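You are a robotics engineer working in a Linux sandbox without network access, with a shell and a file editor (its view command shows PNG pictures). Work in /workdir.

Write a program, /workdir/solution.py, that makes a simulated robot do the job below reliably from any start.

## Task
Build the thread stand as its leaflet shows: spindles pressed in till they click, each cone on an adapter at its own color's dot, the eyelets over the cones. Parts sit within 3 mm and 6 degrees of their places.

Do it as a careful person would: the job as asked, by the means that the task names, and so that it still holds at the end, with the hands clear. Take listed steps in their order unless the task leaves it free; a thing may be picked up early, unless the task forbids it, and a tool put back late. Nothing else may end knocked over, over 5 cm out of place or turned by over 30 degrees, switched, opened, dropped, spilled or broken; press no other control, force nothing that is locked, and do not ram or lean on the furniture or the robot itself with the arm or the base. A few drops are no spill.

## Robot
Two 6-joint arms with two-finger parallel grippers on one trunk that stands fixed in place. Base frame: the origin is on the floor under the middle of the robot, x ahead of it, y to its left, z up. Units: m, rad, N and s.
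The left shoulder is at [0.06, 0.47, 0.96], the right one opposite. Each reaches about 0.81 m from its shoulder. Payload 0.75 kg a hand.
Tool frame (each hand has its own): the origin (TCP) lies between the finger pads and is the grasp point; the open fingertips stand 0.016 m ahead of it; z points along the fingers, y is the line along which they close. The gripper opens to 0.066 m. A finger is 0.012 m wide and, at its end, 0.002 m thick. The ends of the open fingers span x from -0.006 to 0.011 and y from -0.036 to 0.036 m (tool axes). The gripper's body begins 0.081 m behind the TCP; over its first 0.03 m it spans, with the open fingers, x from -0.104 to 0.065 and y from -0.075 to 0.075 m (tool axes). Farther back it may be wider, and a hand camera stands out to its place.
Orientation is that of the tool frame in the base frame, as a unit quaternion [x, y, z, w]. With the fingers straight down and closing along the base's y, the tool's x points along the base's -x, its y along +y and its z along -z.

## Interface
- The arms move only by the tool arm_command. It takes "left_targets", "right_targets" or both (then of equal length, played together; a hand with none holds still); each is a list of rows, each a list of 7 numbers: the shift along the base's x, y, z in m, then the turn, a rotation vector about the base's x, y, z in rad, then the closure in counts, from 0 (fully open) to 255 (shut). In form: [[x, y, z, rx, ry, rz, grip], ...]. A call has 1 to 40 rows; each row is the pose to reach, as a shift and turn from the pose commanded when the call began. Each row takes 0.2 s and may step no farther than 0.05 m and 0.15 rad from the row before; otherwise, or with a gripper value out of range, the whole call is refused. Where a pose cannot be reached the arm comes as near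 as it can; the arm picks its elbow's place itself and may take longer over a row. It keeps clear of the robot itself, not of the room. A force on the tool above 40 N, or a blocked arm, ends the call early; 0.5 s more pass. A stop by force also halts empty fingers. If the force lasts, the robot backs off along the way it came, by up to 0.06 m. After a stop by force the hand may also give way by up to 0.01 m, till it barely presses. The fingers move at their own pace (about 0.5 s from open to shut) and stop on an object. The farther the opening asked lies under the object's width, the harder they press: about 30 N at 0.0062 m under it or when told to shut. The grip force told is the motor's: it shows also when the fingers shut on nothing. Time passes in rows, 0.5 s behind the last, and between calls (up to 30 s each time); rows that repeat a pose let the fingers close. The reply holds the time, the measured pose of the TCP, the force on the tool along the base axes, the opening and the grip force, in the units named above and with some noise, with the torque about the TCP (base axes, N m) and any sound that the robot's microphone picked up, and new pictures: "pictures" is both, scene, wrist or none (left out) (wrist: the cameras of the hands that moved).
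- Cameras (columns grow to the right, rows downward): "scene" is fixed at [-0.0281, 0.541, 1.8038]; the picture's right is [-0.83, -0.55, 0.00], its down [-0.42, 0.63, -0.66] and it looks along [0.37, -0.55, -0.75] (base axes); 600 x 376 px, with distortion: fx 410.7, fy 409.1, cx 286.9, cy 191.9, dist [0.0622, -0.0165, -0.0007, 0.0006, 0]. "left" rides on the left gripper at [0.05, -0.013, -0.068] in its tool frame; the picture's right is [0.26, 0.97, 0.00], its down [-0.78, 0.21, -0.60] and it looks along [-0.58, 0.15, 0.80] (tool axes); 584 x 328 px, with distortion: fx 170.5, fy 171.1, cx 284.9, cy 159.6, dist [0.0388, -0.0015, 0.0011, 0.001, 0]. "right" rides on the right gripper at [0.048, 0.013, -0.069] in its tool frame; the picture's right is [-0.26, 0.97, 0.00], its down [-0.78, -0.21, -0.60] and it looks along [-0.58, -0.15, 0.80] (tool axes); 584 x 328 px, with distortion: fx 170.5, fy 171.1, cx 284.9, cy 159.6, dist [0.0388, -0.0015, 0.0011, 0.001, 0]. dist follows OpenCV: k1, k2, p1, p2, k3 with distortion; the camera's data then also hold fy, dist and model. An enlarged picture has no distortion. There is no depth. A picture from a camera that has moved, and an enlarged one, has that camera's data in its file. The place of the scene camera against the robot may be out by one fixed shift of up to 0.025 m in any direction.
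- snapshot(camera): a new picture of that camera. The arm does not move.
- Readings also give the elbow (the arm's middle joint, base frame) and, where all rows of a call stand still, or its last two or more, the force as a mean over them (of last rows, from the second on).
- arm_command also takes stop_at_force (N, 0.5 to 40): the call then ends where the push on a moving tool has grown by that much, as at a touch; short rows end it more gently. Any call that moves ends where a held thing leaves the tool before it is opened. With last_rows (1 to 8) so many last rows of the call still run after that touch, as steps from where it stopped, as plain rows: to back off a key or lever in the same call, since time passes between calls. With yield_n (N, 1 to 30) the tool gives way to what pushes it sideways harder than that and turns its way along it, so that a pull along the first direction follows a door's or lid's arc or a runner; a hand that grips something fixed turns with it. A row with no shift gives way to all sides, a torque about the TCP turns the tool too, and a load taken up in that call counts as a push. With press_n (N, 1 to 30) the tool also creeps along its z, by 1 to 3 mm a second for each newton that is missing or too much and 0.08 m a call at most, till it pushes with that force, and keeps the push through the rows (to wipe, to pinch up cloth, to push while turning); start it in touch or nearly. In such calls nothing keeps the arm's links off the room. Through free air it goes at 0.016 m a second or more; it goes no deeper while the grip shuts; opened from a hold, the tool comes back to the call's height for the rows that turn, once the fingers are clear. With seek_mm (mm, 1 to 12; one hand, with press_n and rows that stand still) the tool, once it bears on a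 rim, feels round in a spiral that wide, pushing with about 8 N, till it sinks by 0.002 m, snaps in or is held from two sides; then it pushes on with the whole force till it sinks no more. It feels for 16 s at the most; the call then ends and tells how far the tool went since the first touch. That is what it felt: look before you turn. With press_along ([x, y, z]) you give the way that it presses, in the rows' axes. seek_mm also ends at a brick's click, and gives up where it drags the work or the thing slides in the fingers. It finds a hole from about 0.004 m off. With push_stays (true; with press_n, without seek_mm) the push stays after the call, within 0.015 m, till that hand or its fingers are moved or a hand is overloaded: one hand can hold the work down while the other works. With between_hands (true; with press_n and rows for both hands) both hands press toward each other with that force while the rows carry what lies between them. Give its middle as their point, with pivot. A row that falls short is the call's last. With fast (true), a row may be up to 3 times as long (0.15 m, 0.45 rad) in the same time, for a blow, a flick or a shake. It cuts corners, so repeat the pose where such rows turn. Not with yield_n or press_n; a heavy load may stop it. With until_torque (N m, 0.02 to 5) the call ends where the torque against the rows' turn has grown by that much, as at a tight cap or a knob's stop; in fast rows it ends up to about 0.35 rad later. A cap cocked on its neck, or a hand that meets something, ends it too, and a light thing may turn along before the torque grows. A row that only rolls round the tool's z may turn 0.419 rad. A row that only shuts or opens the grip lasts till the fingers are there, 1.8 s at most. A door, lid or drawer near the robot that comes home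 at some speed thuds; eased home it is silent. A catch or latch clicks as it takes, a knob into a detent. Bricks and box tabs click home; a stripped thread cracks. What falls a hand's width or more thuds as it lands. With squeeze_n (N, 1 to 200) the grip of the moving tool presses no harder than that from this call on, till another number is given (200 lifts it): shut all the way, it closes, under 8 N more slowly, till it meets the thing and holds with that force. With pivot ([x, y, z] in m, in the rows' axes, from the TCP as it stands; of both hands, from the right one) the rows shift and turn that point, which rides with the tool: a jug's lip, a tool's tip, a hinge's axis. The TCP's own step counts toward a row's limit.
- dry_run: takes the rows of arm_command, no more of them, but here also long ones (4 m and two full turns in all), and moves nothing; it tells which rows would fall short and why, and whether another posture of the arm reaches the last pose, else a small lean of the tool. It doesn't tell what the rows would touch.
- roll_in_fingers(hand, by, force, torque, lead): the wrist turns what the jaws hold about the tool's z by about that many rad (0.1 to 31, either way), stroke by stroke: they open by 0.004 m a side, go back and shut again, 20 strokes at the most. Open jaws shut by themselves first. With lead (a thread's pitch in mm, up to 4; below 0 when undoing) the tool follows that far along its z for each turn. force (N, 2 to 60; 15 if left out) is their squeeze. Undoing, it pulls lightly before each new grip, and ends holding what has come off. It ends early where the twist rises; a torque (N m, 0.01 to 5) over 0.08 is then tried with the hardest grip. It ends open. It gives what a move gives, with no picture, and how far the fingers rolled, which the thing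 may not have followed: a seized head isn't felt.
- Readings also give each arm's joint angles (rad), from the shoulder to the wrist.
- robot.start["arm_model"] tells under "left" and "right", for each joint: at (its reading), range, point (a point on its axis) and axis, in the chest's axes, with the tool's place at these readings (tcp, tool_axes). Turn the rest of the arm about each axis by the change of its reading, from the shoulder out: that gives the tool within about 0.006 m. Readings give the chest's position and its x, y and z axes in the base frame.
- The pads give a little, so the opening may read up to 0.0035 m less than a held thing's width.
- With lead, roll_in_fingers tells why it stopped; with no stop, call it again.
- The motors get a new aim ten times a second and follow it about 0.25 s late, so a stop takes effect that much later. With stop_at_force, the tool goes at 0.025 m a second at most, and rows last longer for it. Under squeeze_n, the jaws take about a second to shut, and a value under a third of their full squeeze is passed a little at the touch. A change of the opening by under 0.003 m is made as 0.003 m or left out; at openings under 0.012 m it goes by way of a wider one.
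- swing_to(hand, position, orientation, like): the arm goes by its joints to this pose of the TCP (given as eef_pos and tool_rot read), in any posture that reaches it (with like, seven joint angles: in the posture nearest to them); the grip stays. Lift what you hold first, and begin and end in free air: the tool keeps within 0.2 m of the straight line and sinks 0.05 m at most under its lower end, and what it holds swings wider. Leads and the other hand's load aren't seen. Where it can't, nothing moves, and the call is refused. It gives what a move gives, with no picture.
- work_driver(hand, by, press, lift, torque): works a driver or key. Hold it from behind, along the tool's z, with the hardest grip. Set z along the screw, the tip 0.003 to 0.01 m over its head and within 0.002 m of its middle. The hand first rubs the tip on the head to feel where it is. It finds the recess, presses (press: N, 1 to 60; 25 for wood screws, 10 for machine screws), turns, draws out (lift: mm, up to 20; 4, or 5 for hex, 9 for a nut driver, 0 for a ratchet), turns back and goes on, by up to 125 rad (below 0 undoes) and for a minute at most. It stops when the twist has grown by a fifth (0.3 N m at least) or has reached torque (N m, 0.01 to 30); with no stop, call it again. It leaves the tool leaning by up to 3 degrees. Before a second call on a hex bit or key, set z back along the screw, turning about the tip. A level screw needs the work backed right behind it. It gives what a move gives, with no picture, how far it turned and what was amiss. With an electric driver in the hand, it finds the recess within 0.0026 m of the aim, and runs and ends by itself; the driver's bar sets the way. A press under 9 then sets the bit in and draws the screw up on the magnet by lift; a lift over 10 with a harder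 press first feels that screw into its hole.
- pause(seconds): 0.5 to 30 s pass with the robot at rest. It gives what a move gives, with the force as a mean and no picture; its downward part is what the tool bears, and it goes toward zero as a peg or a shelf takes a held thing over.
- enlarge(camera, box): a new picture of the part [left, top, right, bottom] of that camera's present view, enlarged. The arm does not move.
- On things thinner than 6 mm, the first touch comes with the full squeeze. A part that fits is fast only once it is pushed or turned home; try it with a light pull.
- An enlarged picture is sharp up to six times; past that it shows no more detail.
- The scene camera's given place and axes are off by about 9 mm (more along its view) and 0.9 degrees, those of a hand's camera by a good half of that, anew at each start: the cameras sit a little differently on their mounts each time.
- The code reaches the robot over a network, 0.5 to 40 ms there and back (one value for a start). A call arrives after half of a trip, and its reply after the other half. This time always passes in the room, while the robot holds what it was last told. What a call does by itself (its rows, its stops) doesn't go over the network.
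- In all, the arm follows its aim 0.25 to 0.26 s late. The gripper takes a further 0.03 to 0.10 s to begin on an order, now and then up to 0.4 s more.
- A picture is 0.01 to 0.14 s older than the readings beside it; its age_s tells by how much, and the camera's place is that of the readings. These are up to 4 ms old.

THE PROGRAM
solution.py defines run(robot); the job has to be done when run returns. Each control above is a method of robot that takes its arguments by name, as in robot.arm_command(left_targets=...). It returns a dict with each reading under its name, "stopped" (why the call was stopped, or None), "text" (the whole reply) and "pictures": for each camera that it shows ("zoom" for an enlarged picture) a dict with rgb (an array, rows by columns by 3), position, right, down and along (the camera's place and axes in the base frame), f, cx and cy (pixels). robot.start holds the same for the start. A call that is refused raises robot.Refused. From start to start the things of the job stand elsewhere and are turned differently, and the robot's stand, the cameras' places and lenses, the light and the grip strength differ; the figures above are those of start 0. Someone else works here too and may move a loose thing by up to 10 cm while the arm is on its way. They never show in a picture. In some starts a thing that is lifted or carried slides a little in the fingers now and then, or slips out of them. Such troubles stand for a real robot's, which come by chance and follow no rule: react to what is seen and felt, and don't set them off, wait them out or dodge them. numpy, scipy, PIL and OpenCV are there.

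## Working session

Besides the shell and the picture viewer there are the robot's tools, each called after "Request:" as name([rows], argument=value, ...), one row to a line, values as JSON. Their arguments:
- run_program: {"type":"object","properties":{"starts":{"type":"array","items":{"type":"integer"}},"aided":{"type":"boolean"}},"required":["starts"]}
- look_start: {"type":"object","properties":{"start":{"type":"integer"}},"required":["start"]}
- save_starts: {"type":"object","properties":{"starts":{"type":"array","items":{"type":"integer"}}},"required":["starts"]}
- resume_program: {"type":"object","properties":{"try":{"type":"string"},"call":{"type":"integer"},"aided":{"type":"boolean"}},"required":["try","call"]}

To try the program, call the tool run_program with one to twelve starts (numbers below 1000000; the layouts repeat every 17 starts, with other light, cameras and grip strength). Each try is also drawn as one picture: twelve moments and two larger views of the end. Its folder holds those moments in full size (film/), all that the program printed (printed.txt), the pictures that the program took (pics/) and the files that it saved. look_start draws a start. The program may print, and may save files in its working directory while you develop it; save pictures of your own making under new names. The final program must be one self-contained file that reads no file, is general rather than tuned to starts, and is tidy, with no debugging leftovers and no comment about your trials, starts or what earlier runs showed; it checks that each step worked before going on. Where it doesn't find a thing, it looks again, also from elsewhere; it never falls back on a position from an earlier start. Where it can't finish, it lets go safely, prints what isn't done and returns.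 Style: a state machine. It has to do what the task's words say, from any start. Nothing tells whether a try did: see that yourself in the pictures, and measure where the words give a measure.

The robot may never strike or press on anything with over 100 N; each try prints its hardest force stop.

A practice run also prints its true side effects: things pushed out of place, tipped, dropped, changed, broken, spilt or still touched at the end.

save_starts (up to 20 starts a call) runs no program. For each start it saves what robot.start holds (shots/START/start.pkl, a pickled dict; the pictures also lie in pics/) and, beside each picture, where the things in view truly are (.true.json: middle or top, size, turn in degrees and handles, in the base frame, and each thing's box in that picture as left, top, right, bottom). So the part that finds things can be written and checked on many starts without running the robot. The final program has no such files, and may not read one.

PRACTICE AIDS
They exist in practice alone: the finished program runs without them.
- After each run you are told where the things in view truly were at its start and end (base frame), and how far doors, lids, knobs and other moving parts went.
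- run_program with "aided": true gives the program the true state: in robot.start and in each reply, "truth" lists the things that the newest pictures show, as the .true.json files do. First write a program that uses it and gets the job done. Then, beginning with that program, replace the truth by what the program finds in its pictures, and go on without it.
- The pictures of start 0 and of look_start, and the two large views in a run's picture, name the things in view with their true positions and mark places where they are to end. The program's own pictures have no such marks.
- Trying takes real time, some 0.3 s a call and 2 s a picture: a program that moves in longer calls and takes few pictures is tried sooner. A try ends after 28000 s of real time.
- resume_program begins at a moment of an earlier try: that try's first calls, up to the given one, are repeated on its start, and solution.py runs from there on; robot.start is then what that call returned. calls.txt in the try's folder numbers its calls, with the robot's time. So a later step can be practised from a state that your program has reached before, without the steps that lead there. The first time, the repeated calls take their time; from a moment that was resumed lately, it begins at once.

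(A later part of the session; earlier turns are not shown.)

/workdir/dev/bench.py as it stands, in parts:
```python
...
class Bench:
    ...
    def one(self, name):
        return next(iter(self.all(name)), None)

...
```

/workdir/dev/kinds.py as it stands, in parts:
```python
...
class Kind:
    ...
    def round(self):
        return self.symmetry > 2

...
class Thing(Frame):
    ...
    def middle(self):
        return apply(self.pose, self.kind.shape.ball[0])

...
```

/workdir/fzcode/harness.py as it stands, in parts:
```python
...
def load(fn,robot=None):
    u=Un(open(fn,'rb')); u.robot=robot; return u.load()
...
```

```bash
cd /workdir/dev; cat plan.py
```

```text
from bench import *

# ---------------------------------------------------------------- planning grips and ways

DOWN = np.diag([-1.0, 1.0, -1.0])
PAD_MIDDLE = 0.003
STAND_OFF = 0.055
HOVER = 0.015
LIFT = 0.04
ROLL = 0.17
GAP, AMPLE_GAP = 0.015, 0.05
PASS_COST, RELAY_COST, ASLANT_COST = 3.0, 8.0, 30.0
LIGHT = (SPOOL, THIMBLE, ADAPTER)
# The least room, and ample room, for the fingers, the rest of the hand, the forearm and a load.
AT_WORK = np.array([(1.2, 7), (5, 20), (10, 25), (1, 5)]) * MM
ON_THE_WAY = np.array([(2, 25), (4, 30), (8, 30), (2, 25)]) * MM

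# Where each shape may be gripped: the point and the width (mm), the jaws' turn (degrees), and how bad a place it is.
HOLDS = {SPINDLE: [((0, 0, z), 11, 0 * EZ, cost) for z, cost in ((17, 0.2), (25, 0), (33, 0.15), (42, 0.5), (52, 0.9))]
         + [((-16, 0, 2), 4, 90 * EX, 1)],
         ADAPTER: [((0, 0, 16), 22.5, 0 * EZ, 0), ((0, 0, 7), 24, 0 * EZ, 1), ((0, 0, 21), 21.5, 0 * EZ, 0.6)],
         CONE: [((0, 0, 57), 34.5, 0 * EZ, 0), ((0, 0, 25), 40, 0 * EZ, 1)],
         MAST: [((0, 0, z), width, spin * EZ, cost) for width, spin in ((24, 0), (8, 90))
                for z, cost in ((50, 0.3), (80, 0), (100, 0), (122, 0.1))]
         + [((x, 0, z), 24, 0 * EZ, cost) for x in (-4.5, 4.5) for z, cost in ((80, 2.5), (102, 2.8), (122, 3.2))],
         BAR: [(point, width, (spin + half) * EZ, cost) for half in (0, 180) for point, width, spin, cost in
               (((0, 0, 14), 32, 0, 0), ((0, 0, 10), 20, 90, 0.2), ((0, 66, 3), 10, 90, 4), ((0, -66, 3), 10, 90, 4))]}
Grip = namedtuple("Grip", "pose width opening cost")
Option = namedtuple("Option", "cost choice")
NO_OPTION = Option(np.inf, None)


def between(a, A, b, B, enough):
    """The room between two placed shapes, if it is less than enough."""
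    T, room = inv(A) @ B, enough
    for shape, points in ((a, apply(T, b.cloud)), (b, apply(inv(T), a.vertices))):
        near = ((points > shape.bounds[0] - enough) & (points < shape.bounds[1] + enough)).all(1)
        if near.any():
            room = min(room, shape.distance(points[near]).min())
    return room


def hand(side, T, width):
    return [(fingers(round(width, 3)), T), (PALM[side], T)]


class Space:
    """The free room among some solids, over the table and short of the wall."""

    def __init__(self, solids, floor=-np.inf, wall=-np.inf, give=0.0):
        self.solids, self.floor, self.wall = solids, floor, wall
        self.gives = [give * (shape in LIGHT) for shape, _ in solids]
        self.middles = np.array([apply(T, shape.ball[0]) for shape, T in solids])
        self.radii = np.array([shape.ball[1] for shape, _ in solids])

    def room(self, shape, T, enough):
        _, y, z = apply(T, shape.vertices).min(0)
        room = min(enough, z - self.floor, y - self.wall)
        apart = np.linalg.norm(self.middles - apply(T, shape.ball[0]), axis=1) - self.radii - shape.ball[1]
        for k in np.argsort(apart):
            if room > max(apart[k], 0):
                room = between(shape, T, *self.solids[k], room - self.gives[k]) + self.gives[k]
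        return room

    def crowding(self, parts, margins=AT_WORK):
        """0 where all of an arm's parts have ample room, 1 or more where one has too little."""
        worst = 0.0
        for (shape, T), (least, ample) in zip(parts, margins):
            if worst < 1:
                worst = max(worst, (ample - self.room(shape, T, ample)) / (ample - least))
        return worst

    def cost(self, stages):
        """The cost of the most crowded of several stages of a move."""
        worst = 0.0
        for parts in stages:
            worst = max(worst, self.crowding(parts))
            if worst >= 1:
                return np.inf
        return 4 * worst ** 2


def space_for(bench, arm, *but):
    return Space(bench.obstacles(arm.load, *but) + bench.other(arm).body(), TABLE, bench.wall, bench.give)


def nearest_arm(bench, T):
    return min(bench.arms, key=lambda arm: np.linalg.norm(SHOULDER[arm.side] - T[:3, 3]))


def limb(side, q, width):
    """Fingers, hand and forearm at a posture."""
    points, _, tool = chain(side, q)
    return hand(side, tool, width) + [(LINK, along(points[3] - points[2], points[2]))]


def laden(arm, q):
    """Fingers, hand, forearm and load, if any, at a posture."""
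    parts = limb(arm.side, q, arm.width)
    return parts + [(arm.load.kind.shape, parts[0][1] @ arm.load.local)] if arm.load else parts


def backing(side, T, width, distances=(0, 0.025, STAND_OFF)):
    """The stages of a hand that comes up to, or backs off from, the pose T."""
    return (limb(side, joints_for(side, T @ shift(z=-d)), width) for d in distances)


def ease(side, tools, lift=0.0):
    """The strain of working at these tool poses, backing off from them, and rising from them."""
    stages = [joints_for(side, T) for T in (tools, tools @ shift(z=-STAND_OFF), shift(z=lift) @ tools)]
    smooth = np.ptp(stages, axis=0).max(-1) < 1.2
    return np.where(smooth, np.mean([strain(q) for q in stages], axis=0), np.inf)


def brink(bench, T):
    """How likely a part carried there is to go over the table's front edge if it drops: 0 to 1."""
    return np.clip(1 - (T[..., 0, 3] - bench.front) / (0.05 + 0.5 * np.abs(T[..., 2, 3] - TABLE)), 0, 1)


def from_above(tools):
    """Which tool poses suit work on the table: pointing down, the jaws about level, and no part too low."""
    clear = [(tools[..., 2, :3] @ shape.vertices.T).min(-1) + tools[..., 2, 3] > TABLE + least + 0.3 * MM
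             for (shape, _), (least, _) in zip(hand("right", tools, 0.03), AT_WORK)]
    return (tools[..., 2, 2] < -0.55) & (np.abs(tools[..., 2, 1]) < 0.15) & clear[0] & clear[1]


def cheapest(estimates, settle, limit=300, best=NO_OPTION, surcharge=lambda *index: 0):
    """The best option that settle(*index) gives, trying the indices in the order of their low estimates."""
    for k in np.argsort(estimates, axis=None, kind="stable")[:limit]:
        index = np.unravel_index(k, estimates.shape)
        if not estimates[index] < best.cost - 0.15:
            break
        extra, choice = settle(*index)
        if estimates[index] + extra < best.cost:  # The surcharge is slow to work out.
            best = min(best, Option(estimates[index] + extra + surcharge(*index), choice), key=lambda o: o.cost)
    return best


@lru_cache(maxsize=None)
def grips_on(shape, camera):
    """The tool poses in a shape's frame, leaning either way, in which the open hand has room round it."""
    grips, itself = [], Space([(shape, np.eye(4))])
    for point, width, spin, cost in HOLDS[shape]:
        for lean in np.arange(-165, 180, 15) * DEG:
            R = rot(spin * DEG) @ rot(-EY * lean) @ DOWN
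            for depth, play, extra in ((4, 7, 0), (9, 7, 0.4), (9, 4, 1.2), (12, 5, 2.0)):
                T = pose(R, np.array(point) * MM) @ shift(-PAD_MIDDLE, 0, -depth * MM)
                opening = (width + 2 * play) * MM
                crowding = itself.crowding(hand("right", T, opening), AT_WORK * (1, 0.55))
                if crowding < 1 and shape.distance((T @ camera.told_mount)[:3, 3]) > 0.025:
                    unseen = 2.5 * blur(camera, shape, T, width * MM) / MM
                    grips.append(Grip(T, width * MM, opening, cost + extra + 2 * crowding ** 2 + unseen))
    return grips


def blur(camera, shape, T, width):
    """How unsure the hand's camera leaves the sideways place of the foot of a shape that is gripped at T."""
    camera.view.pose = T @ camera.told_mount
    line = outline(camera.view, shape, np.eye(4), [(fingers(width), T)])
    J = leverage(camera.view, line, np.zeros(3))
    doubt = np.linalg.inv(J.T @ (J * line.weights[:, None]) + np.linalg.inv(spread(2 * MM, 4 * DEG)))
    return np.sqrt(doubt[0, 0] + doubt[1, 1])


class Plan:
    """How one part gets to its seat: in the grip it is picked with, by way of the other hand, or of the table."""

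    # What handing over from each grip costs beyond the best case; it is much the same for any seat.
    pass_costs = {}
    rng = np.random.default_rng(0)

    def __init__(self, bench, part, seat, lead, *but):
        self.bench, self.part, self.lead, kind = bench, part, lead, part.kind
        self.fitter = nearest_arm(bench, seat)
        self.space = Space(bench.obstacles(part, *but), TABLE, bench.wall, bench.give)
        self.seats, self.grips = seat @ kind.twins, grips_on(kind.shape, self.fitter.camera)
        self.poses = kind.twins @ np.array([grip.pose for grip in self.grips])[:, None]
        self.costs = np.array([grip.cost for grip in self.grips])
        self.seat_estimates = self.seat_ease(seat @ self.poses).min(1)
        self.least = (self.seat_estimates + self.costs).min()
        self.seat_cost = lru_cache(None)(lambda k: self.seating(self.grips[k]).cost)
        self.rests, self.crossings = kind.rests, {}
        relays = [np.where(from_above(rest @ self.poses).any(1), 2 * n, np.inf) for n, rest in enumerate(self.rests)]
        self.relay_costs = self.least + RELAY_COST + np.min(relays, axis=0)

    def seat_ease(self, tools):
        """The strain of seating the part from these tool poses; they should point down and keep its foot in view."""
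        eyes = tools @ self.fitter.camera.told_mount
        foot = np.einsum("...ji,...j->...i", eyes[..., :3, :3], self.seats[0, :3, 3] - EZ * 0.008 - eyes[..., :3, 3])
        unseen = (np.abs(np.arctan2(foot[..., 1], foot[..., 2])) / DEG - 36).clip(0, 8) / 2
        return ease(self.fitter.side, tools, self.lead + HOVER) + 1.5 * (1 + tools[..., 2, 2]) + unseen

    def seating(self, grip):
        """The best way round to seat the part in this grip: its pose on the seat."""
        side, tools = self.fitter.side, self.seats @ grip.pose

        def settle(k):
            lifted = [limb(side, joints_for(side, shift(z=z) @ tools[k]), grip.width)
                      for z in (self.lead / 2, self.lead + HOVER)]
            return self.space.cost([*backing(side, tools[k], grip.opening), *lifted]), self.seats[k]
        return cheapest(self.seat_ease(tools), settle)

    def pressing(self):
        """The best grip on the seated part for a hard push: so low that sliding fingertips soon meet its flange."""
        side, tools = self.fitter.side, self.part.pose @ self.poses
        tips = self.poses[..., 2, :3] @ FINGERTIP + self.poses[..., 2, 3]
        estimates = ease(side, tools) + self.costs[:, None] + 300 * tips + 5 * (1 + tools[..., 2, 2])

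        def settle(k, j):
            grip = self.grips[k]._replace(pose=self.poses[k, j])
            return self.space.cost(backing(side, tools[k, j], grip.opening)), grip
        return cheapest(np.where(tools[..., 2, 2] < -0.6, estimates, np.inf), settle)

    def picking(self, best, aside=False):
        """The part, an arm and a grip to pick it up with, for its seat or to be laid aside, if that beats the best."""
        tools, arms = self.part.pose @ self.poses, self.bench.arms
        onward = np.array([self.relay_costs if aside else self.onward_estimates(arm) for arm in arms])
        estimates = np.array([ease(arm.side, tools, LIFT) for arm in arms]) + (self.costs + onward)[..., None]

        def settle(a, k, j):
            arm, grip = arms[a], self.grips[k]._replace(pose=self.poses[k, j])
            lifted = limb(arm.side, joints_for(arm.side, shift(z=LIFT) @ tools[k, j]), grip.width)
            cost = self.space.cost([*backing(arm.side, tools[k, j], grip.opening), lifted])
            if np.isfinite(cost) and not aside:
                cost += self.onward_cost(arm, k) - onward[a, k]
            return cost, (self.part, arm, grip)
        return cheapest(estimates, settle, 6000, best, lambda a, k, j: 0 if aside else self.crossing_cost(arms[a], k))

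    def onward_estimates(self, arm):
        """Low estimates of what is still to do once the arm holds the part, for each grip."""
        return np.minimum(self.seat_estimates if arm is self.fitter else PASS_COST + self.least, self.relay_costs)

    def onward_cost(self, arm, k):
        if arm is self.fitter:
            return min(self.seat_cost(k), self.relay_costs[k])
        key = self.part.kind, k
        if key not in self.pass_costs:
            self.pass_costs[key] = max(self.taking(arm, self.grips[k], self.hands_cost).cost - self.least, 0)
        return min(PASS_COST + self.least + self.pass_costs[key], self.relay_costs[k])

    def must_cross(self, arm, k):
        """Whether the arm can get the part from that grip to the fitting hand only by way of the table."""
        return arm is not self.fitter and self.onward_cost(arm, k) > self.least + RELAY_COST - 0.01

    def crossing_cost(self, arm, k):
        """How much harder than usual it is to get the part across the table from that grip, if it has to."""
        if not self.must_cross(arm, k):
            return 0.0
        if k not in self.crossings:
            self.crossings[k] = self.laying(arm, self.grips[k], best=Option(ASLANT_COST, None)).cost
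        return max(self.crossings[k] - self.least - RELAY_COST / 2, 0)

    def hands_cost(self, giver, held, grip):
        """How much the two hands crowd each other while one comes up and the other leaves."""
        cost, pairs = 0.0, ((giver, held, self.bench.other(giver), grip), (self.bench.other(giver), grip, giver, held))
        for holder, hold, mover, move in pairs:
            if np.isfinite(cost):
                space = Space(hand(holder.side, hold.pose, hold.width))
                cost += space.cost(hand(mover.side, move.pose @ shift(z=-d), move.opening) for d in (0, 0.03))
        return Option(cost, grip)

    def taking(self, giver, held, judge):
        """The best grip for the fitting hand to take the part over with, if that beats laying it down."""
        apart = np.linalg.norm(self.poses[..., :3, 3] - held.pose[:3, 3], axis=-1)
        facing = self.poses[..., :3, 2] @ held.pose[:3, 2]
        estimates = (self.costs + self.seat_estimates)[:, None] + np.maximum(facing + 0.3, 0)
        estimates = np.where((facing < 0.35) & (apart > 0.016), estimates, np.inf)

        def settle(k, j):
            cost, choice = judge(giver, held, self.grips[k]._replace(pose=self.poses[k, j]))
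            return cost + (self.seat_cost(k) - self.seat_estimates[k] if np.isfinite(cost) else 0), choice
        return cheapest(estimates, settle, 300, Option(self.least + RELAY_COST - PASS_COST, None))

    def passing(self, giver, held):
        """The part's pose where the hands meet, and the other hand's grip."""
        rng, taker = self.rng, self.bench.other(giver)
        meetings = np.tile(np.eye(4), (16000, 1, 1))
        meetings[:, :3, :3] = Rotation.random(len(meetings), rng).as_matrix()
        low = np.array([max(self.bench.front + 0.03, 0.38), -0.14, TABLE + 0.11])
        meetings[:, :3, 3] = low + rng.random((len(meetings), 3)) * (0.12, 0.28, 0.2)
        meetings = meetings @ inv(shift(*self.part.kind.shape.ball[0]))
        risks = 6 * (meetings[:, 2, 3] - low[2]) + 1.5 * brink(self.bench, meetings)
        giving = ease(giver.side, meetings @ held.pose) + risks
        best = np.argsort(giving)[:3000]
        meetings, giving = meetings[best], giving[best]

        def judge(giver, held, grip):
            cost = self.hands_cost(giver, held, grip).cost
            if not np.isfinite(cost):
                return NO_OPTION

            def settle(k):
                stages = [*backing(giver.side, meetings[k] @ held.pose, held.opening, (0, STAND_OFF)),
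                          *backing(taker.side, meetings[k] @ grip.pose, grip.opening, (0, STAND_OFF))]
                worst = max(self.space.crowding(parts, ON_THE_WAY * 1.5) for parts in stages)
                return 4 * worst ** 2 if worst < 1 else np.inf, (meetings[k], grip)
            meeting = cheapest(giving + ease(taker.side, meetings @ grip.pose), settle, 40)
            return Option(cost + meeting.cost - giving[0], meeting.choice)
        return self.taking(giver, held, judge)

    def laying(self, arm, held, shunned=(), best=NO_OPTION):
        """A pose in which the arm can lay the part on the table, clear of everything and easy to pick up again."""
        kind, beside = self.part.kind, Space(self.space.solids)

        def settle(k):
            room = beside.room(kind.shape, places[k], rooms[k])
            if room < GAP:
                return NO_OPTION
            picker, grip, _ = regrips[later[:, k].argmin()]
            stages = [*backing(arm.side, tools[k], held.opening),
                      *backing(picker.side, spots[k] @ grip.pose, grip.opening)]
            return 60 * (rooms[k] - room) + self.space.cost(stages), places[k]
        for poses, rest, cost in self.releases(arm, held):
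            regrips = self.regrips(rest) if len(poses) and cost < best.cost else []
            if regrips:
                spots, places, rooms = self.free_places(arm, held, poses)
                tools, middles = places @ held.pose, (places @ shift(*kind.shape.ball[0]))[:, :3, 3]
                later = np.array([ease(picker.side, spots @ grip.pose, LIFT) + cost for picker, grip, cost in regrips])
                brinks = (self.bench.front + ROLL - middles[:, 0]).clip(0)
                risks = kind.round * (10 if upright(rest) else 50 + 5 * cost) * brinks + 60 * (AMPLE_GAP - rooms)
                hinders = sum(80 * (0.1 + kind.shape.ball[1] - np.linalg.norm(middles - thing.middle, axis=1)).clip(0)
                              for thing in shunned if thing is not self.part)
                estimates = cost + ease(arm.side, tools, LIFT) + later.min(0) + risks + hinders
                best = cheapest(estimates, settle, 3000, best)
        return best

    def free_places(self, arm, held, poses):
        """Random spots on the table, the part's pose at each, and at most how much room it has there."""
        bench, shape, spots = self.bench, self.part.kind.shape, np.tile(np.eye(4), (60000, 1, 1))
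        low, high = (bench.front + 0.04, bench.wall + 0.12), (bench.front + 0.3, 0.42)
        spots[:, :3, :3] = turn(0, 1, self.rng.uniform(-np.pi, np.pi, len(spots)))
        spots[:, :2, 3] = self.rng.uniform(low, high, (len(spots), 2))
        places = spots @ self.rng.choice(poses, len(spots))
        reached = np.isfinite(ease(arm.side, places @ held.pose, LIFT))
        spots, places = spots[reached], places[reached]
        ends = shape.vertices[np.r_[shape.vertices.argmin(0), shape.vertices.argmax(0)]]
        ends = ends @ places[:, :3, :3].transpose(0, 2, 1) + places[:, None, :3, 3]
        rooms = np.min([other.distance(apply(inv(T), ends)) for other, T in self.space.solids], axis=(0, 2))
        free = (rooms > GAP) & (ends[..., 0].min(1) > bench.front + 0.03)
        return spots[free], places[free], np.minimum(rooms[free], AMPLE_GAP)

    def releases(self, arm, held):
        """The part's poses over the room's origin in which the arm can let it go, the rest it comes to, and a cost."""
        kind = self.part.kind
        for rest in self.rests:
            poses = rest @ kind.twins
            yield poses[from_above(poses @ held.pose)], rest, 0
        # Failing those, it is let go aslant with its lowest point on the table, and settles by itself.
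        for lean in range(-30, 50, 15):
            tool = pose(rot(-EY * lean * DEG) @ DOWN)
            T = tool @ inv(held.pose)
            parts = zip([*hand(arm.side, tool, held.opening), (kind.shape, T)], (4 * MM, 9 * MM, MM))
            lowest = min(apply(S, shape.vertices)[:, 2].min() - margin for (shape, S), margin in parts)
            x, y, z = apply(T, kind.shape.ball[0])
            yield np.array([shift(-x, -y, TABLE - lowest) @ T]), self.rests[0], ASLANT_COST + 300 * (z - lowest)

    def regrips(self, rest):
        """For either arm, the few best grips on the part as it rests so: the arm, the grip and the cost to come."""
        tools, regrips = rest @ self.poses, []
        handy = from_above(tools)
        for arm in self.bench.arms:
            estimates = np.where(handy.any(1), self.costs + self.onward_estimates(arm), np.inf)
            for k in np.argsort(estimates)[:min(16, np.isfinite(estimates).sum())]:
                detour = ASLANT_COST if self.must_cross(arm, k) else 2 * (arm is not self.fitter)
                cost = self.costs[k] + self.onward_cost(arm, k) + detour
                regrips.append((arm, self.grips[k]._replace(pose=tools[k, handy[k].argmax()]), cost))
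        return regrips


def tucked(waist):
    return np.array([waist, -0.62, 1.75, 0.0, 1.85, 0.0])


def lookout(space, arm, point):
    """An easy posture from which the hand's camera looks down on a point, past the open fingers."""
    facing = np.arctan2(*(point - SHOULDER[arm.side])[1::-1])
    eye, gaze = arm.camera.local[:3, 3], unit((-0.3, 0, 1))
    views = [(pose(rot(EZ * facing * share) @ rot(-EY * lean * DEG) @ DOWN, point) @ shift(*-(eye + gaze * distance)),
              (lean / 40) ** 2 + 8 * abs(distance - 0.33))
             for share in (0.3, 0.65, 1) for lean in range(-30, 50, 10) for distance in (0.27, 0.33, 0.39)]
    postures = joints_for(arm.side, np.array([T for T, _ in views]))

    def settle(k):
        crowding = space.crowding(limb(arm.side, postures[k], arm.width), ON_THE_WAY * 2)
        return 4 * crowding ** 2 if crowding < 1 else np.inf, postures[k]
    return cheapest(strain(postures) + [cost for _, cost in views], settle).choice


def route(bench, arm, goal, devious=False):
    """The postures to pass through on the best way to the goal, or None where every way is blocked."""
    def exits(q):
        T = tool_at(arm.side, q)
        near = [joints_for(arm.side, shift(z=up) @ T @ shift(z=-back))
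                for back, up in ((0, 0.05), (0.05, 0), (0, 0.11), (0.05, 0.09))]
        near += list(q + np.eye(6)[[1, 0, 0, 4, 4]] * np.c_[[-0.2, -0.15, 0.15, -0.3, 0.3]] * devious)
        near = [[q]] + [[q, p] for p in near if np.isfinite(strain(p)) and 0 < np.abs(p - q).max() < 1]
        return near + [way + [way[-1] + share * (tucked(q[0]) - way[-1])] for way in near for share in (0.4, 1)]

    @lru_cache(maxsize=None)
    def leg_cost(a, b):
        count, total = int(sweep(a, b) / 0.02) + 1, 0.0
        for q in np.linspace(a, b, count + 1)[1:]:
            parts = laden(arm, q)
            crowding = space.crowding(parts, ON_THE_WAY)
            if crowding > tightest:
                return np.inf
            total += (crowding ** 2 + (0.2 * brink(bench, parts[-1][1]) if arm.load else 0)) * sweep(a, b) / count
        return total

    def settle(k):
        cost = 0.0
        for a, b in zip(ways[k], ways[k][1:]):
            cost += 60 * leg_cost(tuple(a), tuple(b)) if np.isfinite(cost) else 0
        return cost, ways[k]

    space = space_for(bench, arm)
    tightest = max(1.0, *(space.crowding(laden(arm, q), ON_THE_WAY) + 0.02 for q in (arm.posture, goal)))
    ways = [out + back[::-1] for out in exits(arm.posture) for back in exits(goal)]
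    lengths = np.array([sum(sweep(a, b) + 0.03 for a, b in zip(way, way[1:])) for way in ways])
    return cheapest(lengths, settle, len(ways)).choice or (None if devious else route(bench, arm, goal, True))


def sweep(a, b):
    """Roughly how far the hand travels between two postures."""
    return np.linalg.norm(np.subtract(a, b) * (0.5, 0.5, 0.4, 0.22, 0.22, 0.12))
```

```bash
cd /workdir/dev; cat kinds.py; cat harness.py rp.py dg.py topv.py ov.py lg.py; grep -n "^" /workdir/runs/042_start426/log.txt | sed -n 1,5p
```

```text
from belief import *
from dataclasses import dataclass

# ---------------------------------------------------------------- the things on the table


def upright(T):
    return T[2, 2] > np.cos(5 * DEG)


@dataclass(frozen=True, eq=False)
class Kind:
    """A sort of thing, with the tilts (degrees) at which it rests, the usual first, or leans on something."""
    name: str
    shape: Shape
    paint: str
    count: int = 1
    tilts: tuple = (0,)
    leanings: tuple = ()
    symmetry: int = 24
    least_share: float = 0.45
    least_cover: float = 0.45
    most_spill: float = 0.25
    most_yaw: float = np.pi
    roughness: float = 0.15 * MM

    @property
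    def round(self):
        return self.symmetry > 2

    @property
    def sheen(self):
        """What it may look like in deep shade, or where it mirrors its neighbours."""
        return "pale" if self.paint in ("white", "grey", "steel", "beige") else self.paint

    @property
    def twins(self):
        """The turns that leave it as it is."""
        return np.array([flat(0, 0, 0, 2 * np.pi * k / self.symmetry) for k in range(self.symmetry)])

    @property
    def model_doubt(self):
        return spread(self.roughness, 9 * self.roughness)

    def matches(self, found):
        return found.share > self.least_share and found.cover > self.least_cover and found.support > 8

    def tracks(self, found):
        """Where a thing is expected just there, a good outline will do without its colour."""
        coloured = found.share > self.least_share and found.share ** 2 * found.cover > 0.08
        return (coloured or found.share > 0.6) and found.support > 8

    def resting(self, tilt):
        """Its pose on the table at the room's origin, tilted about its y, or about its x where the tilt is negative."""
        R = rot((EY if tilt > 0 else EX) * tilt * DEG)
        lowest = (self.shape.vertices @ R[2]).min() if tilt else 0.0
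        return pose(R, (0, 0, TABLE - lowest))

    @property
    def rests(self):
        return [self.resting(tilt) for tilt in self.tilts]

    def settled(self, T, guess):
        """The pose nearest to T in which it rests on the same level as in the guessed pose."""
        if upright(guess):
            return flat(T[0, 3], T[1, 3], guess[2, 3], yaw_of(T))
        level, lowest = (apply(S, self.shape.vertices)[:, 2].min() for S in (guess, T))
        return shift(z=level - lowest) @ T

    def doubt(self, T, sideways):
        """Covariance of its pose where it has been sighted, resting on whatever it rests on."""
        if upright(T):
            return spread((sideways, sideways, 0.3 * MM), (0.1 * DEG, 0.1 * DEG, 0 if self.round else 4 * DEG))
        corners = self.shape.vertices @ T[:3, :3].T
        across = unit(np.cross(EZ, T[:3, 2]) + 1e-9 * EY)
        return spread((sideways, sideways, 1.2 * MM), (0, 5 * DEG, 5 * DEG),
                      np.c_[np.cross(across, EZ), across, EZ], corners[corners[:, 2].argmin()])


class Thing(Frame):
    def __init__(self, belief, kind, T, cov, parent=None):
        super().__init__(belief, T, cov, parent)
        self.kind, self.quality, self.misses = kind, 0.0, 0

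    @property
    def present(self):
        """Whether it, and whatever it sits on, was there at the last look."""
        return not self.misses and (not isinstance(self.parent, Thing) or self.parent.present)

    @property
    def solid(self):
        return self.kind.shape, self.pose

    @property
    def middle(self):
        return apply(self.pose, self.kind.shape.ball[0])

    @property
    def corners(self):
        return apply(self.pose, self.kind.shape.vertices)


COLOURS = ("red", "yellow", "green", "blue")
KINDS = {kind.name: kind for kind in (
    Kind("base", BASE, "beige", symmetry=1, most_spill=0.35),
    Kind("rack", RACK, "wood", symmetry=2, least_share=0.3),
    Kind("leaflet", LEAFLET, "white", symmetry=1, least_share=0.3, most_spill=1, most_yaw=0.5, roughness=4 * MM),
    Kind("vase", VASE, "mint", least_share=0.3, roughness=4 * MM),
    Kind("dish", DISH, "white", least_share=0.35, roughness=2 * MM),
    *(Kind(colour + " cone", CONE, colour, tilts=(0, 96), least_share=0.4) for colour in COLOURS),
    Kind("spool", SPOOL, "red tan", roughness=MM),
    Kind("bar", BAR, "grey", tilts=(0, 164), symmetry=1, least_share=0.4),
    Kind("mast", MAST, "steel", tilts=(-90, 90), symmetry=2, least_share=0.43),
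    Kind("spindle", SPINDLE, "white", 4, (102,), (70, 37, 55, 86, 116, 130, 145)),
    Kind("adapter", ADAPTER, "grey", 4, (0, 95, 180)),
    Kind("thimble", THIMBLE, "steel", least_share=0.3, least_cover=0.35, roughness=MM))}
"""dev only: logging, state pickles, overlays"""
import os; os.environ['OMP_NUM_THREADS']=os.environ['OPENBLAS_NUM_THREADS']='1'
import resource,sys,time,pickle,glob,re,traceback
import job,shapes,kinds,belief,arm as armmod,bench as benchmod,plan
from job import *
from dbg import draw,label,mmdeg,sheet
cv2.setNumThreads(1)
np.set_printoptions(precision=2,suppress=True,linewidth=200)
def angle(a,b): return np.arccos(np.clip(unit(a)@unit(b),-1,1))
SH={k:v for k,v in vars(shapes).items() if isinstance(v,Shape)}
LOG=None
def log(*a):
    if LOG: print(*a,file=LOG,flush=True)
class Rec:
    def __init__(s,r,n=0): s.r=r; s.start=r.start; s.n=n; s.truth=[]; s.Refused=getattr(r,'Refused',Exception); s.last=None; s.moves=[]
    def __getattr__(s,name):
        f=getattr(s.r,name)
        def call(**k):
            s.n+=1; r=f(**k); s.last=r
            if r.get('truth'): s.truth=r['truth']
            if name=='arm_command':
                side='left' if 'left_targets' in k else 'right'; rows=k[side+'_targets']
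                s.moves.append((s.n,side,np.array(rows),r[side+'_joint angles'],r[side+'_eef_pos'],r[side+'_tool_rot'],r['stopped'],'press_n' in k,r['t'])); pickle.dump((s.moves,{a:b for a,b in s.start.items() if a!='pictures'}),open('moves.pkl','wb'))
                ex={a:b for a,b in k.items() if a not in('left_targets','right_targets','pictures')}
                snd=[l for l in r['text'].split('\n') if not re.match(r'((t|left_\w+( \w+)?|right_\w+( \w+)?|chest \w+|truth|stops so far):|\w+ joints allow|stopped in row)',l) and l.strip()]
                log(f"#{s.n} {side[0]} {len(rows)} rows g{rows[-1][6]} {ex or ''} F{np.array(r[side+'_force'])} w{r[side+'_grip_width']*1e3:.1f} {r['stopped'] or ''} {' | '.join(snd)[:500]}")
            return r
        return call
class Pk(pickle.Pickler):
    def persistent_id(s,o):
        if isinstance(o,Rec): return 'robot'
        if o is CORNER[0]: return 'corner:'
        if isinstance(o,Shape): return 'shape:'+next((k for k,v in SH.items() if v is o),'THIMBLE')
        if isinstance(o,Kind): return 'kind:'+o.name
class Un(pickle.Unpickler):
    def persistent_load(s,p):
        if p=='robot': return s.robot
        a,b=p.split(':'); return CORNER[0] if a=='corner' else SH[b] if a=='shape' else KINDS.get(b)
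Bench.give=0.0
def load(fn,robot=None):
    u=Un(open(fn,'rb')); u.robot=robot; return u.load()
def save(b,fn): Pk(open(fn,'wb')).dump(b)
def desc(g):
    pt=apply(g.pose,(PAD_MIDDLE,0,.006))
    return f"h{pt[2]*1e3:.0f} w{g.width*1e3:.0f}/{g.opening*1e3:.0f} l{np.sign(-g.pose[2,0]+1e-9)*angle(g.pose[:3,2],-EZ)/DEG:.0f} c{g.cost:.1f}"
REC=None; PIC={}
def flush():
    if PIC.get('im') is not None: cv2.imwrite(f"ov/{PIC['n']:03d}.jpg",label(PIC['im'],f"{PIC['n']} "+' '.join(PIC['txt'])),[1,88])
    PIC.clear()
def install():
    M0=Camera.measure; G0=Arm.glide; T0=Arm.travel
    def measure(s,picture,thing,blockers,seen=None):
        T=inv(s.pose)@thing.pose; f=M0(s,picture,thing,blockers,seen)
        if PIC.get('p') is not picture: flush(); PIC.update(p=picture,n=REC.n,im=None,txt=[])
        d=gap(inv(s.pose)@thing.pose,T); picture.pose=s.pose
        PIC['im']=draw(picture,[thing.solid],blockers=blockers,im=PIC['im'],col=(255,0,255) if f else (0,0,255)); PIC['txt'].append(thing.kind.name[:4]+(f'{f.share:.2f}' if f else 'X'))
        log(f"   #{REC.n} {s.name} {'new ' if seen is not None else ''}{thing.kind.name} "+(f"sh{f.share:.2f} cov{f.cover:.2f} sup{f.support:.0f} d{mmdeg(d)}" if f else 'FAILED'))
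        return f
    def glide(s,T,*a,**k):
        r=G0(s,T,*a,**k); log(f'      glide miss {mmdeg(gap(s.pose,T))}'); return r
    def travel(s,way):
        r=T0(s,way); log(f'      travel {len(way)-1} legs miss {mmdeg(gap(s.pose,tool_at(s.side,way[-1])))} q{s.joints} off{s.offset/DEG} st{s.stickiness}'); return r
    S0=Builder.sight; P0=Arm.push; H0=Builder.take_hold
    def sight(s,camera):
        r=S0(s,camera); log(f'      sight {camera.name} h{s.height/MM:.1f} miss{apply(inv(s.target)@s.part.pose,EZ*-PEG*s.step.clicks)[:2]/MM} tilt{mmdeg(gap(s.part.pose,s.target@s.twist))[3:]} sd{s.height_doubt/MM:.2f}'); return r
    def push(s,q,point,force):
        z=s.pose[2,3]; r=P0(s,q,point,force); log(f'      push {-force[2]} sank {(z-s.pose[2,3])/MM:.1f} click {s.clicked}'); return r
    def take_hold(s,arm,g):
        log(f'      GRIP {arm.side} {desc(g)} at {s.part.middle} tilt {angle(s.part.pose[:3,2],EZ)/DEG:.0f}'); return H0(s,arm,g)
    Builder.sight=sight; Arm.push=push; Builder.take_hold=take_hold
    def say(*a):
        print(f'#{REC.n}',*a); log('!!',*a)
        if sys.exc_info()[0] not in (None,Setback): traceback.print_exc(file=sys.stdout)
    job.print=say
    C0=Arm.come_down; K0=Arm.sink
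    def come_down(s,T):
        r=C0(s,T); log(f'      stroke miss {mmdeg(gap(s.pose,T))} trim {s.trim*1e3}'); return r
    def sink(s,d):
        T=s.pose; r=K0(s,d); log(f'      sink {d/MM:.0f} moved {mmdeg(gap(s.pose,T))}'); return r
    Arm.come_down=come_down; Arm.sink=sink
    Camera.measure=measure; Arm.glide=glide; Arm.travel=travel
def run(robot,resume=None,until=lambda b:False,tweak=None):
    global LOG,REC
    LOG=open('log.txt','w'); os.makedirs('ov',exist_ok=True); os.makedirs('st',exist_ok=True); install()
    REC=Rec(robot,resume[1] if resume else 0); t0=time.time()
    b=load(sorted(glob.glob(f'/workdir/runs/{resume[0]}/st/{resume[1]:04d}_*'))[0],REC) if resume else Builder(REC)
    if tweak: tweak(b)
    try:
        while b.state is not State.END and not until(b):
            k=sum(1 for s in b.steps if s.part)
            log(f"== call {REC.n} {b.state.name} {b.step.name if b.step else ''} done {k} wall {time.time()-t0:.0f} cpu {time.process_time():.0f}")
            save(b,f'st/{REC.n:04d}_{b.state.name}.pkl'); b.advance()
    except Exception: traceback.print_exc(file=sys.stdout)
    flush(); save(b,f'st/{REC.n:04d}_zend.pkl'); pickle.dump(REC.truth,open('truth.pkl','wb'))
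    print(f'done {sum(1 for s in b.steps if s.part)} calls {REC.n} wall {time.time()-t0:.0f} cpu {time.process_time():.0f} rss {resource.getrusage(0).ru_maxrss//1024}')
def inject(robot,p):
    """test only: let go of loads at random moments of a carry"""
    rng=np.random.default_rng(int(time.time()*1e3+os.getpid())%2**31); C0=Arm.command; T0=Arm.travel; G0=Arm.glide; on=[False]
    def command(s,aims):
        if on[0] and s.load and s.width>EMPTY and len(aims)>5 and rng.random()<p:
            n=int(rng.integers(3,len(aims)-1)); C0(s,aims[:n]); t=s.load
            m=f'#{REC.n} DROP {t.kind.name} {s.side} at {t.middle} row {n}/{len(aims)}'; print(m); log('!! '+m)
            s.closure=int(np.clip((OPEN-s.width-.012)*COUNTS_PER_M,0,SHUT)); C0(s,[aims[n]]*3); s.closure=SHUT; C0(s,[aims[n]]*3); s.aim=s.aim_for(s.posture); return False
        return C0(s,aims)
    def travel(s,way):
        on[0]=True; r=T0(s,way); on[0]=False; return r
    def glide(s,T,*a,**k):
        on[0]=abs(T[2,3]-s.pose[2,3]-LIFT)<1e-4; r=G0(s,T,*a,**k); on[0]=False; return r
    Arm.command=command; Arm.travel=travel; Arm.glide=glide
"""offline replay of recorded runs: replay(run,call) -> builder positioned at the state that holds that call"""
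from harness import *
import harness,json
class Diverged(Exception): pass
class Replay(Rec):
    def __init__(s,d,n):
        s.d=d; s.n=n; s.Refused=Diverged
        s.calls={int(l.split()[0]):l.split()[3] for l in open(d+'/calls.txt') if l[0].isdigit()}
        pics=sorted((f for f in glob.glob(d+'/pics/*.png') if '/000_' not in f),key=lambda f:int(f.split('/')[-1].split('_')[0]))
        s.pics=dict(zip([k for k,v in s.calls.items() if v!='arm_command'],pics))
        s.moves={m[0]:m for m in pickle.load(open(d+'/moves.pkl','rb'))[0]}
        s.lines={int(m[1]):(float(m[2])*1e-3,m[3]) for l in open(d+'/log.txt') if (m:=re.match(r'#(\d+) \w \d+ rows.* w(\S+) (.*)',l))}
    def data(s,n):
        f=s.pics[n]; return dict(json.load(open(f[:-4]+'.json')),rgb=cv2.imread(f)[...,::-1])
    def arm_command(s,**k):
        s.n+=1
        if s.n not in s.moves: raise Diverged(s.n)
        m=s.moves[s.n]; w,t=s.lines[s.n]
        return {m[1]+'_joint angles':m[3],m[1]+'_grip_width':w,m[1]+'_eef_pos':m[4],'stopped':m[6],'text':t.strip()}
    def snapshot(s,camera,box=None):
        s.n+=1
        if s.n not in s.pics: raise Diverged(s.n)
        return {'pictures':{camera:s.data(s.n),'zoom':s.data(s.n)}}
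    enlarge=snapshot
def rdir(run): return sorted(glob.glob(f'/workdir/runs/{run}*'))[0]
def states(run):
    out={}
    for f in sorted(glob.glob(rdir(run)+'/st/*.pkl'),key=os.path.getmtime): out[int(f.split('/')[-1][:4])]=f
    return out
def at(run,call):
    S=states(run); n=max(k for k in S if k<call); R=Replay(rdir(run),n); return load(S[n],R),R
CASES=[]
def hook(R):
    def measure(s,picture,thing,blockers,seen=None):
        picture.pose=s.pose; H,doubt=s.belief.relation(thing,s); doubt=1.5*doubt+thing.kind.model_doubt; T=thing.pose; P=s.pose
        f=M0(s,picture,thing,blockers,seen)
        if seen is None and picture.width<700: CASES.append(dict(run=R.d,n=R.n,cam=s.name,P=P,cast=picture.cast.copy(),kind=thing.kind,T=T,doubt=doubt,blockers=[b for b in blockers],ok=bool(f),on=type(thing.parent).__name__))
        return f
    Camera.measure=measure
M0=Camera.measure
def cases(run,call):
    B,R=at(run,call); hook(R); CASES.clear()
    try: B.advance()
    except Diverged as e: print('diverged',e)
    return list(CASES)
_R={}
def picture(c):
    if c['run'] not in _R: _R[c['run']]=Replay(c['run'],0)
    p=Picture(_R[c['run']].data(c['n'])); p.pose=c['P']; p.cast=c['cast']; return p
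def refit(c,p=None,k=1):
    p=p or picture(c); f=fit(p,c['kind'].shape,c['kind'].paint,c['T'],c['doubt']*k,c['blockers']); d=gap(f.pose,c['T'])
    return p,f,d@np.linalg.solve(c['doubt']*k,d)
def show(c,p,f,chi):
    im=draw(p,[(c['kind'].shape,c['T'])],blockers=c['blockers'],col=(0,0,255)); im=draw(p,[(c['kind'].shape,f.pose)],blockers=c['blockers'],im=im,col=(0,255,0))
    return label(im,f"{c['run'][-3:]}#{c['n']} {c['kind'].name} {c['ok']} sh{f.share:.2f} cov{f.cover:.2f} sup{f.support:.0f} chi{chi:.0f}")
from harness import *
from collections import Counter
def worst(space,names,stages):
    w=(0,'')
    for si,parts in enumerate(stages):
        for pi,((shape,T),(least,ample)) in enumerate(zip(parts,AT_WORK)):
            _,y,z=apply(T,shape.vertices).min(0)
            rs=[(z-TABLE,'table')]+[(between(shape,T,*s,ample),n) for s,n in zip(space.solids,names)]
            r,n=min(rs)
            if r-least<w[0]: w=(r-least,f'{n}/{"FPA"[pi]}{si}')
    return w
for f in sys.argv[1:] if __name__=="__main__" else []:
    B=load(f); b=B.bench; B.step=B.due
    for part in b.loose('spindle'):
        P=B.plan(part); tools=part.pose@P.poses; names=[t.kind.name for t in b.things if t is not part]+['corner']
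        print(f,part.middle,part.pose[:3,2],'front',round(b.front,3))
        for arm in b.arms:
            e=ease(arm.side,tools,LIFT); low=np.array([(tools[...,2,:3]@s.vertices.T).min(-1)+tools[...,2,3]-TABLE for s,_ in hand('right',tools,.025)])
            ok=np.isfinite(e)&(low[0]>-.002)&(low[1]>0); on=P.onward_estimates(arm); out=[]
            for k,j in np.argwhere(ok):
                g=P.grips[k]; w=worst(P.space,names,backing(arm.side,tools[k,j],g.opening))
                out.append((-w[0],f'{desc(g)} roll{np.arcsin(tools[k,j,2,1])/DEG:.0f} e{e[k,j]:.1f} on{on[k]:.0f} {w[0]/MM:.1f} {w[1]}'))
            print('  ',arm.side,ok.sum(),[s for _,s in sorted(out)[:4]])
"""top view of pickled states: topv.py files -> v/a.png"""
from harness import *
def view(B,x0=None,y0=-0.25,y1=0.45,S=900):
    b=B.bench; x0=b.front-.03; W=int((y1-y0)*S); H=int(.36*S)
    im=np.full((H,W,3),60,np.uint8); px=lambda P:np.c_[(y1-P[:,1])*S,H-(P[:,0]-x0)*S]
    cv2.line(im,(0,H-int(.03*S)),(W,H-int(.03*S)),(0,0,255),1)
    col=dict(base=(170,200,200),rack=(40,120,200),spindle=(255,255,255),mast=(200,160,120),leaflet=(120,120,120),adapter=(150,150,150))
    for t in sorted(b.things,key=lambda t:t.corners[:,2].max()):
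        P=apply(t.pose,t.kind.shape.cloud); P=P[np.argsort(P[:,2])]
        for p,z in zip(px(P),P[:,2]): cv2.circle(im,tuple(p.astype(int).tolist()),2,tuple(float(c*min(1,.6+8*(z-TABLE))) for c in col.get(t.kind.name,(90,170,90))),-1)
    return im
if __name__=='__main__':
    sheet([label(view(load(f)),f.split('/')[-1]) for f in sys.argv[1:]],2)
"""ov.py RUN COLS SCALE n n n... (or a-b) -> v/a.png"""
import sys,glob,cv2
from dbg import sheet
run=sorted(glob.glob(f'/workdir/runs/{sys.argv[1]}*'))[0]; fs=[]
for a in sys.argv[4:]:
    lo,hi=(a.split('-')*2)[:2]
    fs+=[f for f in sorted(glob.glob(run+'/ov/*.jpg')) if int(lo)<=int(f.split('/')[-1][:-4])<=int(hi)]
ims=[cv2.imread(f) for f in fs]; ims=[cv2.resize(i,None,fx=600/i.shape[1],fy=600/i.shape[1],interpolation=cv2.INTER_AREA) if i.shape[1]>600 and len(ims)>2 else i for i in ims]
sheet(ims,int(sys.argv[2]),scale=float(sys.argv[3]))
"""lg.py RUN [from to]: condensed log"""
import sys,glob,re
def cond(run,lo=0,hi=10**9):
    out=[];n=0
    for l in open(run+'/log.txt'):
        l=l.rstrip()
        m=re.match(r'== call (\d+) (\w+) (.*) done',l)
        if m:
            n=int(m[1])
            if lo<=n<=hi and m[2]!='NEXT_STEP': out.append(('\n' if m[2] in('PICK','RECOVER','SURVEY') else ' | ')+(f'{n} {m[2][:5]} {m[3]}' if m[2]=='PICK' else f'{n} {m[2][:5]}'))
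            continue
        if not lo<=n<=hi: continue
        if m:=re.match(r' +GRIP (\w)\w+ (.*) at .* tilt (\d+)',l): out.append(f' {m[1].upper()}:{m[2]} t{m[3]}')
        elif m:=re.match(r' +sight (\w)\w+ h(\S+) miss\[(.*)\] tilt',l): out.append(f' {"s" if m[1]=="s" else ""}{m[2]}/{sum(float(x)**2 for x in m[3].split())**.5:.1f}')
        elif m:=re.match(r' +push (\S+) sank (\S+) click (\w)',l): out.append(f' P{float(m[1]):.0f}:{m[2]}{"*" if m[3]=="T" else ""}')
        elif m:=re.match(r' +#\d+ (\w)\w+ (new )?(.*) FAILED',l): out.append(f' x{m[1]}{m[3][:4]}')
        elif l.startswith('!!'): out.append(' '+l)
        elif m:=re.match(r'#(\d+) \w \d+ rows g(\d+).*w(\S+) (.*)',l):
            if m[4].strip(): out.append(f' <{m[1]} {m[4].strip()[:70]}>')
            if ' 2 rows g255' in l: out.append(f' w{m[3]}')
    return ''.join(out)
if __name__=='__main__':
    for run in sorted(glob.glob(f'/workdir/runs/{sys.argv[1]}*')): print(run,cond(run,*map(int,sys.argv[2:])))
1:== call 0 CALIBRATE  done 0 wall 0 cpu 0
2:   #1 left fingers sh0.91 cov0.71 sup112 d[ 5.  -1.6  7.   0.3  0.1  0.2]
3:   #2 left fingers sh0.87 cov0.80 sup88 d[-0.  -0.  -0.   0.3  0.1  0. ]
4:#3 l 15 rows g0  F[2.2 0.6 0. ] w66.0  
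5:      travel 1 legs miss [ 1.7  0.9 -2.1 -0.3  0.2 -0.2] q[ 0.9  -0.61  1.75 -0.    1.85 -0.  ] off[0. 0. 0. 0. 0. 0.] st[1.06 1.08 0.93 1.   1.01 0.99]
```

```bash
cd /workdir/dev; python - <<'E'
from harness import *
for f in ['0134_PICK','0238_PICK','0265_PICK','0317_PICK','0446_PICK']:
    B=load(f'/workdir/runs/042_start426/st/{f}.pkl')
    print(f,[(t.middle.round(3).tolist(),round(t.quality,2),t.misses,bool(t.parent)) for t in B.bench.things if t.kind.name=='spindle'], B.bench.front,B.bench.back, B.bench.one('base').middle, B.bench.one('leaflet') and B.bench.one('leaflet').middle)
E
ls /workdir/runs/042_start426/ov | tr '\n' ' ' | cut -c1-1500; python ov.py 042_start426 1 1 108-118 >/dev/null; ls /workdir/runs/042_start426/pics | grep png | sed -n 55,100p | tr '\n' ' '
```

```text
0134_PICK [([0.378, 0.089, 0.922], np.float64(0.9), 0, False), ([0.554, -0.07, 0.953], np.float64(0.78), 0, True), ([0.395, 0.107, 0.922], np.float64(0.85), 0, False)] 0.34807401204485977 0.8509791035997677 [ 0.55 -0.17  0.93] [ 0.74 -0.11  1.04]
0238_PICK [([0.54, -0.135, 0.953], np.float64(0.79), 0, True), ([0.554, -0.07, 0.953], np.float64(0.78), 0, True), ([0.526, -0.199, 0.953], np.float64(0.78), 0, True)] 0.3482884836403638 0.8511197843417084 [ 0.55 -0.17  0.93] [ 0.74 -0.11  1.04]
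0265_PICK [([0.54, -0.134, 0.953], np.float64(0.79), 0, True), ([0.554, -0.07, 0.953], np.float64(0.78), 0, True), ([0.526, -0.199, 0.953], np.float64(0.78), 0, True)] 0.34831594601373395 0.8507810886990523 [ 0.55 -0.17  0.93] [ 0.74 -0.11  1.04]
0317_PICK [([0.539, -0.134, 0.953], np.float64(0.79), 0, True), ([0.553, -0.069, 0.953], np.float64(0.78), 0, True), ([0.526, -0.198, 0.953], np.float64(0.78), 0, True)] 0.347716577953881 0.849717634185732 [ 0.55 -0.17  0.93] [ 0.73 -0.11  1.04]
0446_PICK [([0.54, -0.134, 0.953], np.float64(0.79), 0, True), ([0.553, -0.069, 0.953], np.float64(0.78), 0, True), ([0.526, -0.198, 0.953], np.float64(0.78), 0, True)] 0.34799640440959273 0.8501299716308975 [ 0.55 -0.17  0.93] [ 0.73 -0.11  1.04]
001.jpg 002.jpg 004.jpg 005.jpg 013.jpg 016.jpg 018.jpg 022.jpg 024.jpg 026.jpg 030.jpg 032.jpg 036.jpg 038.jpg 041.jpg 043.jpg 051.jpg 053.jpg 054.jpg 055.jpg 056.jpg 058.jpg 060.jpg 064.jpg 066.jpg 068.jpg 070.jpg 075.jpg 079.jpg 081.jpg 085.jpg 087.jpg 091.jpg 093.jpg 099.jpg 103.jpg 104.jpg 106.jpg 108.jpg 115.jpg 118.jpg 119.jpg 121.jpg 122.jpg 126.jpg 127.jpg 129.jpg 130.jpg 132.jpg 133.jpg 137.jpg 139.jpg 144.jpg 146.jpg 149.jpg 151.jpg 160.jpg 162.jpg 163.jpg 164.jpg 165.jpg 167.jpg 169.jpg 171.jpg 173.jpg 176.jpg 178.jpg 180.jpg 185.jpg 190.jpg 192.jpg 198.jpg 201.jpg 204.jpg 206.jpg 212.jpg 214.jpg 215.jpg 216.jpg 217.jpg 219.jpg 221.jpg 223.jpg 225.jpg 227.jpg 229.jpg 233.jpg 238.jpg 246.jpg 249.jpg 250.jpg 252.jpg 253.jpg 257.jpg 258.jpg 260.jpg 261.jpg 263.jpg 264.jpg 272.jpg 275.jpg 276.jpg 278.jpg 279.jpg 283.jpg 284.jpg 286.jpg 287.jpg 289.jpg 290.jpg 298.jpg 301.jpg 302.jpg 304.jpg 305.jpg 309.jpg 310.jpg 312.jpg 313.jpg 315.jpg 316.jpg 324.jpg 327.jpg 328.jpg 330.jpg 331.jpg 335.jpg 336.jpg 338.jpg 339.jpg 341.jpg 342.jpg 350.jpg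 353.jpg 355.jpg 359.jpg 361.jpg 363.jpg 367.jpg 375.jpg 378.jpg 379.jpg 381.jpg 382.jpg 386.jpg 387.jpg 389.jpg 390.jpg 392.jpg 393.jpg 401.jpg 404.jpg 405.jpg 407.jpg 408.jpg 412.jpg 413.jpg 415.jpg 416.jpg 418.jpg 419.jpg 427.jpg 430.jpg 431.jpg 433.jpg 434.jpg 438.jpg 439.jpg 441.jpg 442.jpg 444.jpg 445.jpg 
135_zoom.png 138_zoom.png 139_left.png 142_zoom.png 143_left.png 147_zoom.png 148_right.png 151_zoom.png 152_right.png 154_zoom.png 155_right.png 160_left.png 162_zoom.png 167_zoom.png 170_zoom.png 173_right.png 175_zoom.png 185_zoom.png 187_zoom.png 188_right.png 189_zoom.png 190_zoom.png 192_zoom.png 194_zoom.png 196_zoom.png 198_zoom.png 202_zoom.png 204_zoom.png 206_zoom.png 211_zoom.png 217_left.png 219_zoom.png 225_zoom.png 229_zoom.png 232_right.png 234_zoom.png 241_zoom.png 243_zoom.png 244_right.png 245_zoom.png 246_zoom.png 248_zoom.png 250_zoom.png 252_zoom.png 254_zoom.png 256_zoom.png 
```

```bash
cd /workdir/dev; python ov.py 042_start426 3 1 115 126 127 129 130 132 133 246 258; python -c "
import cv2;print(cv2.imread('/workdir/v/a.png').shape)"
```

```text
(1503, 1800, 3)
```

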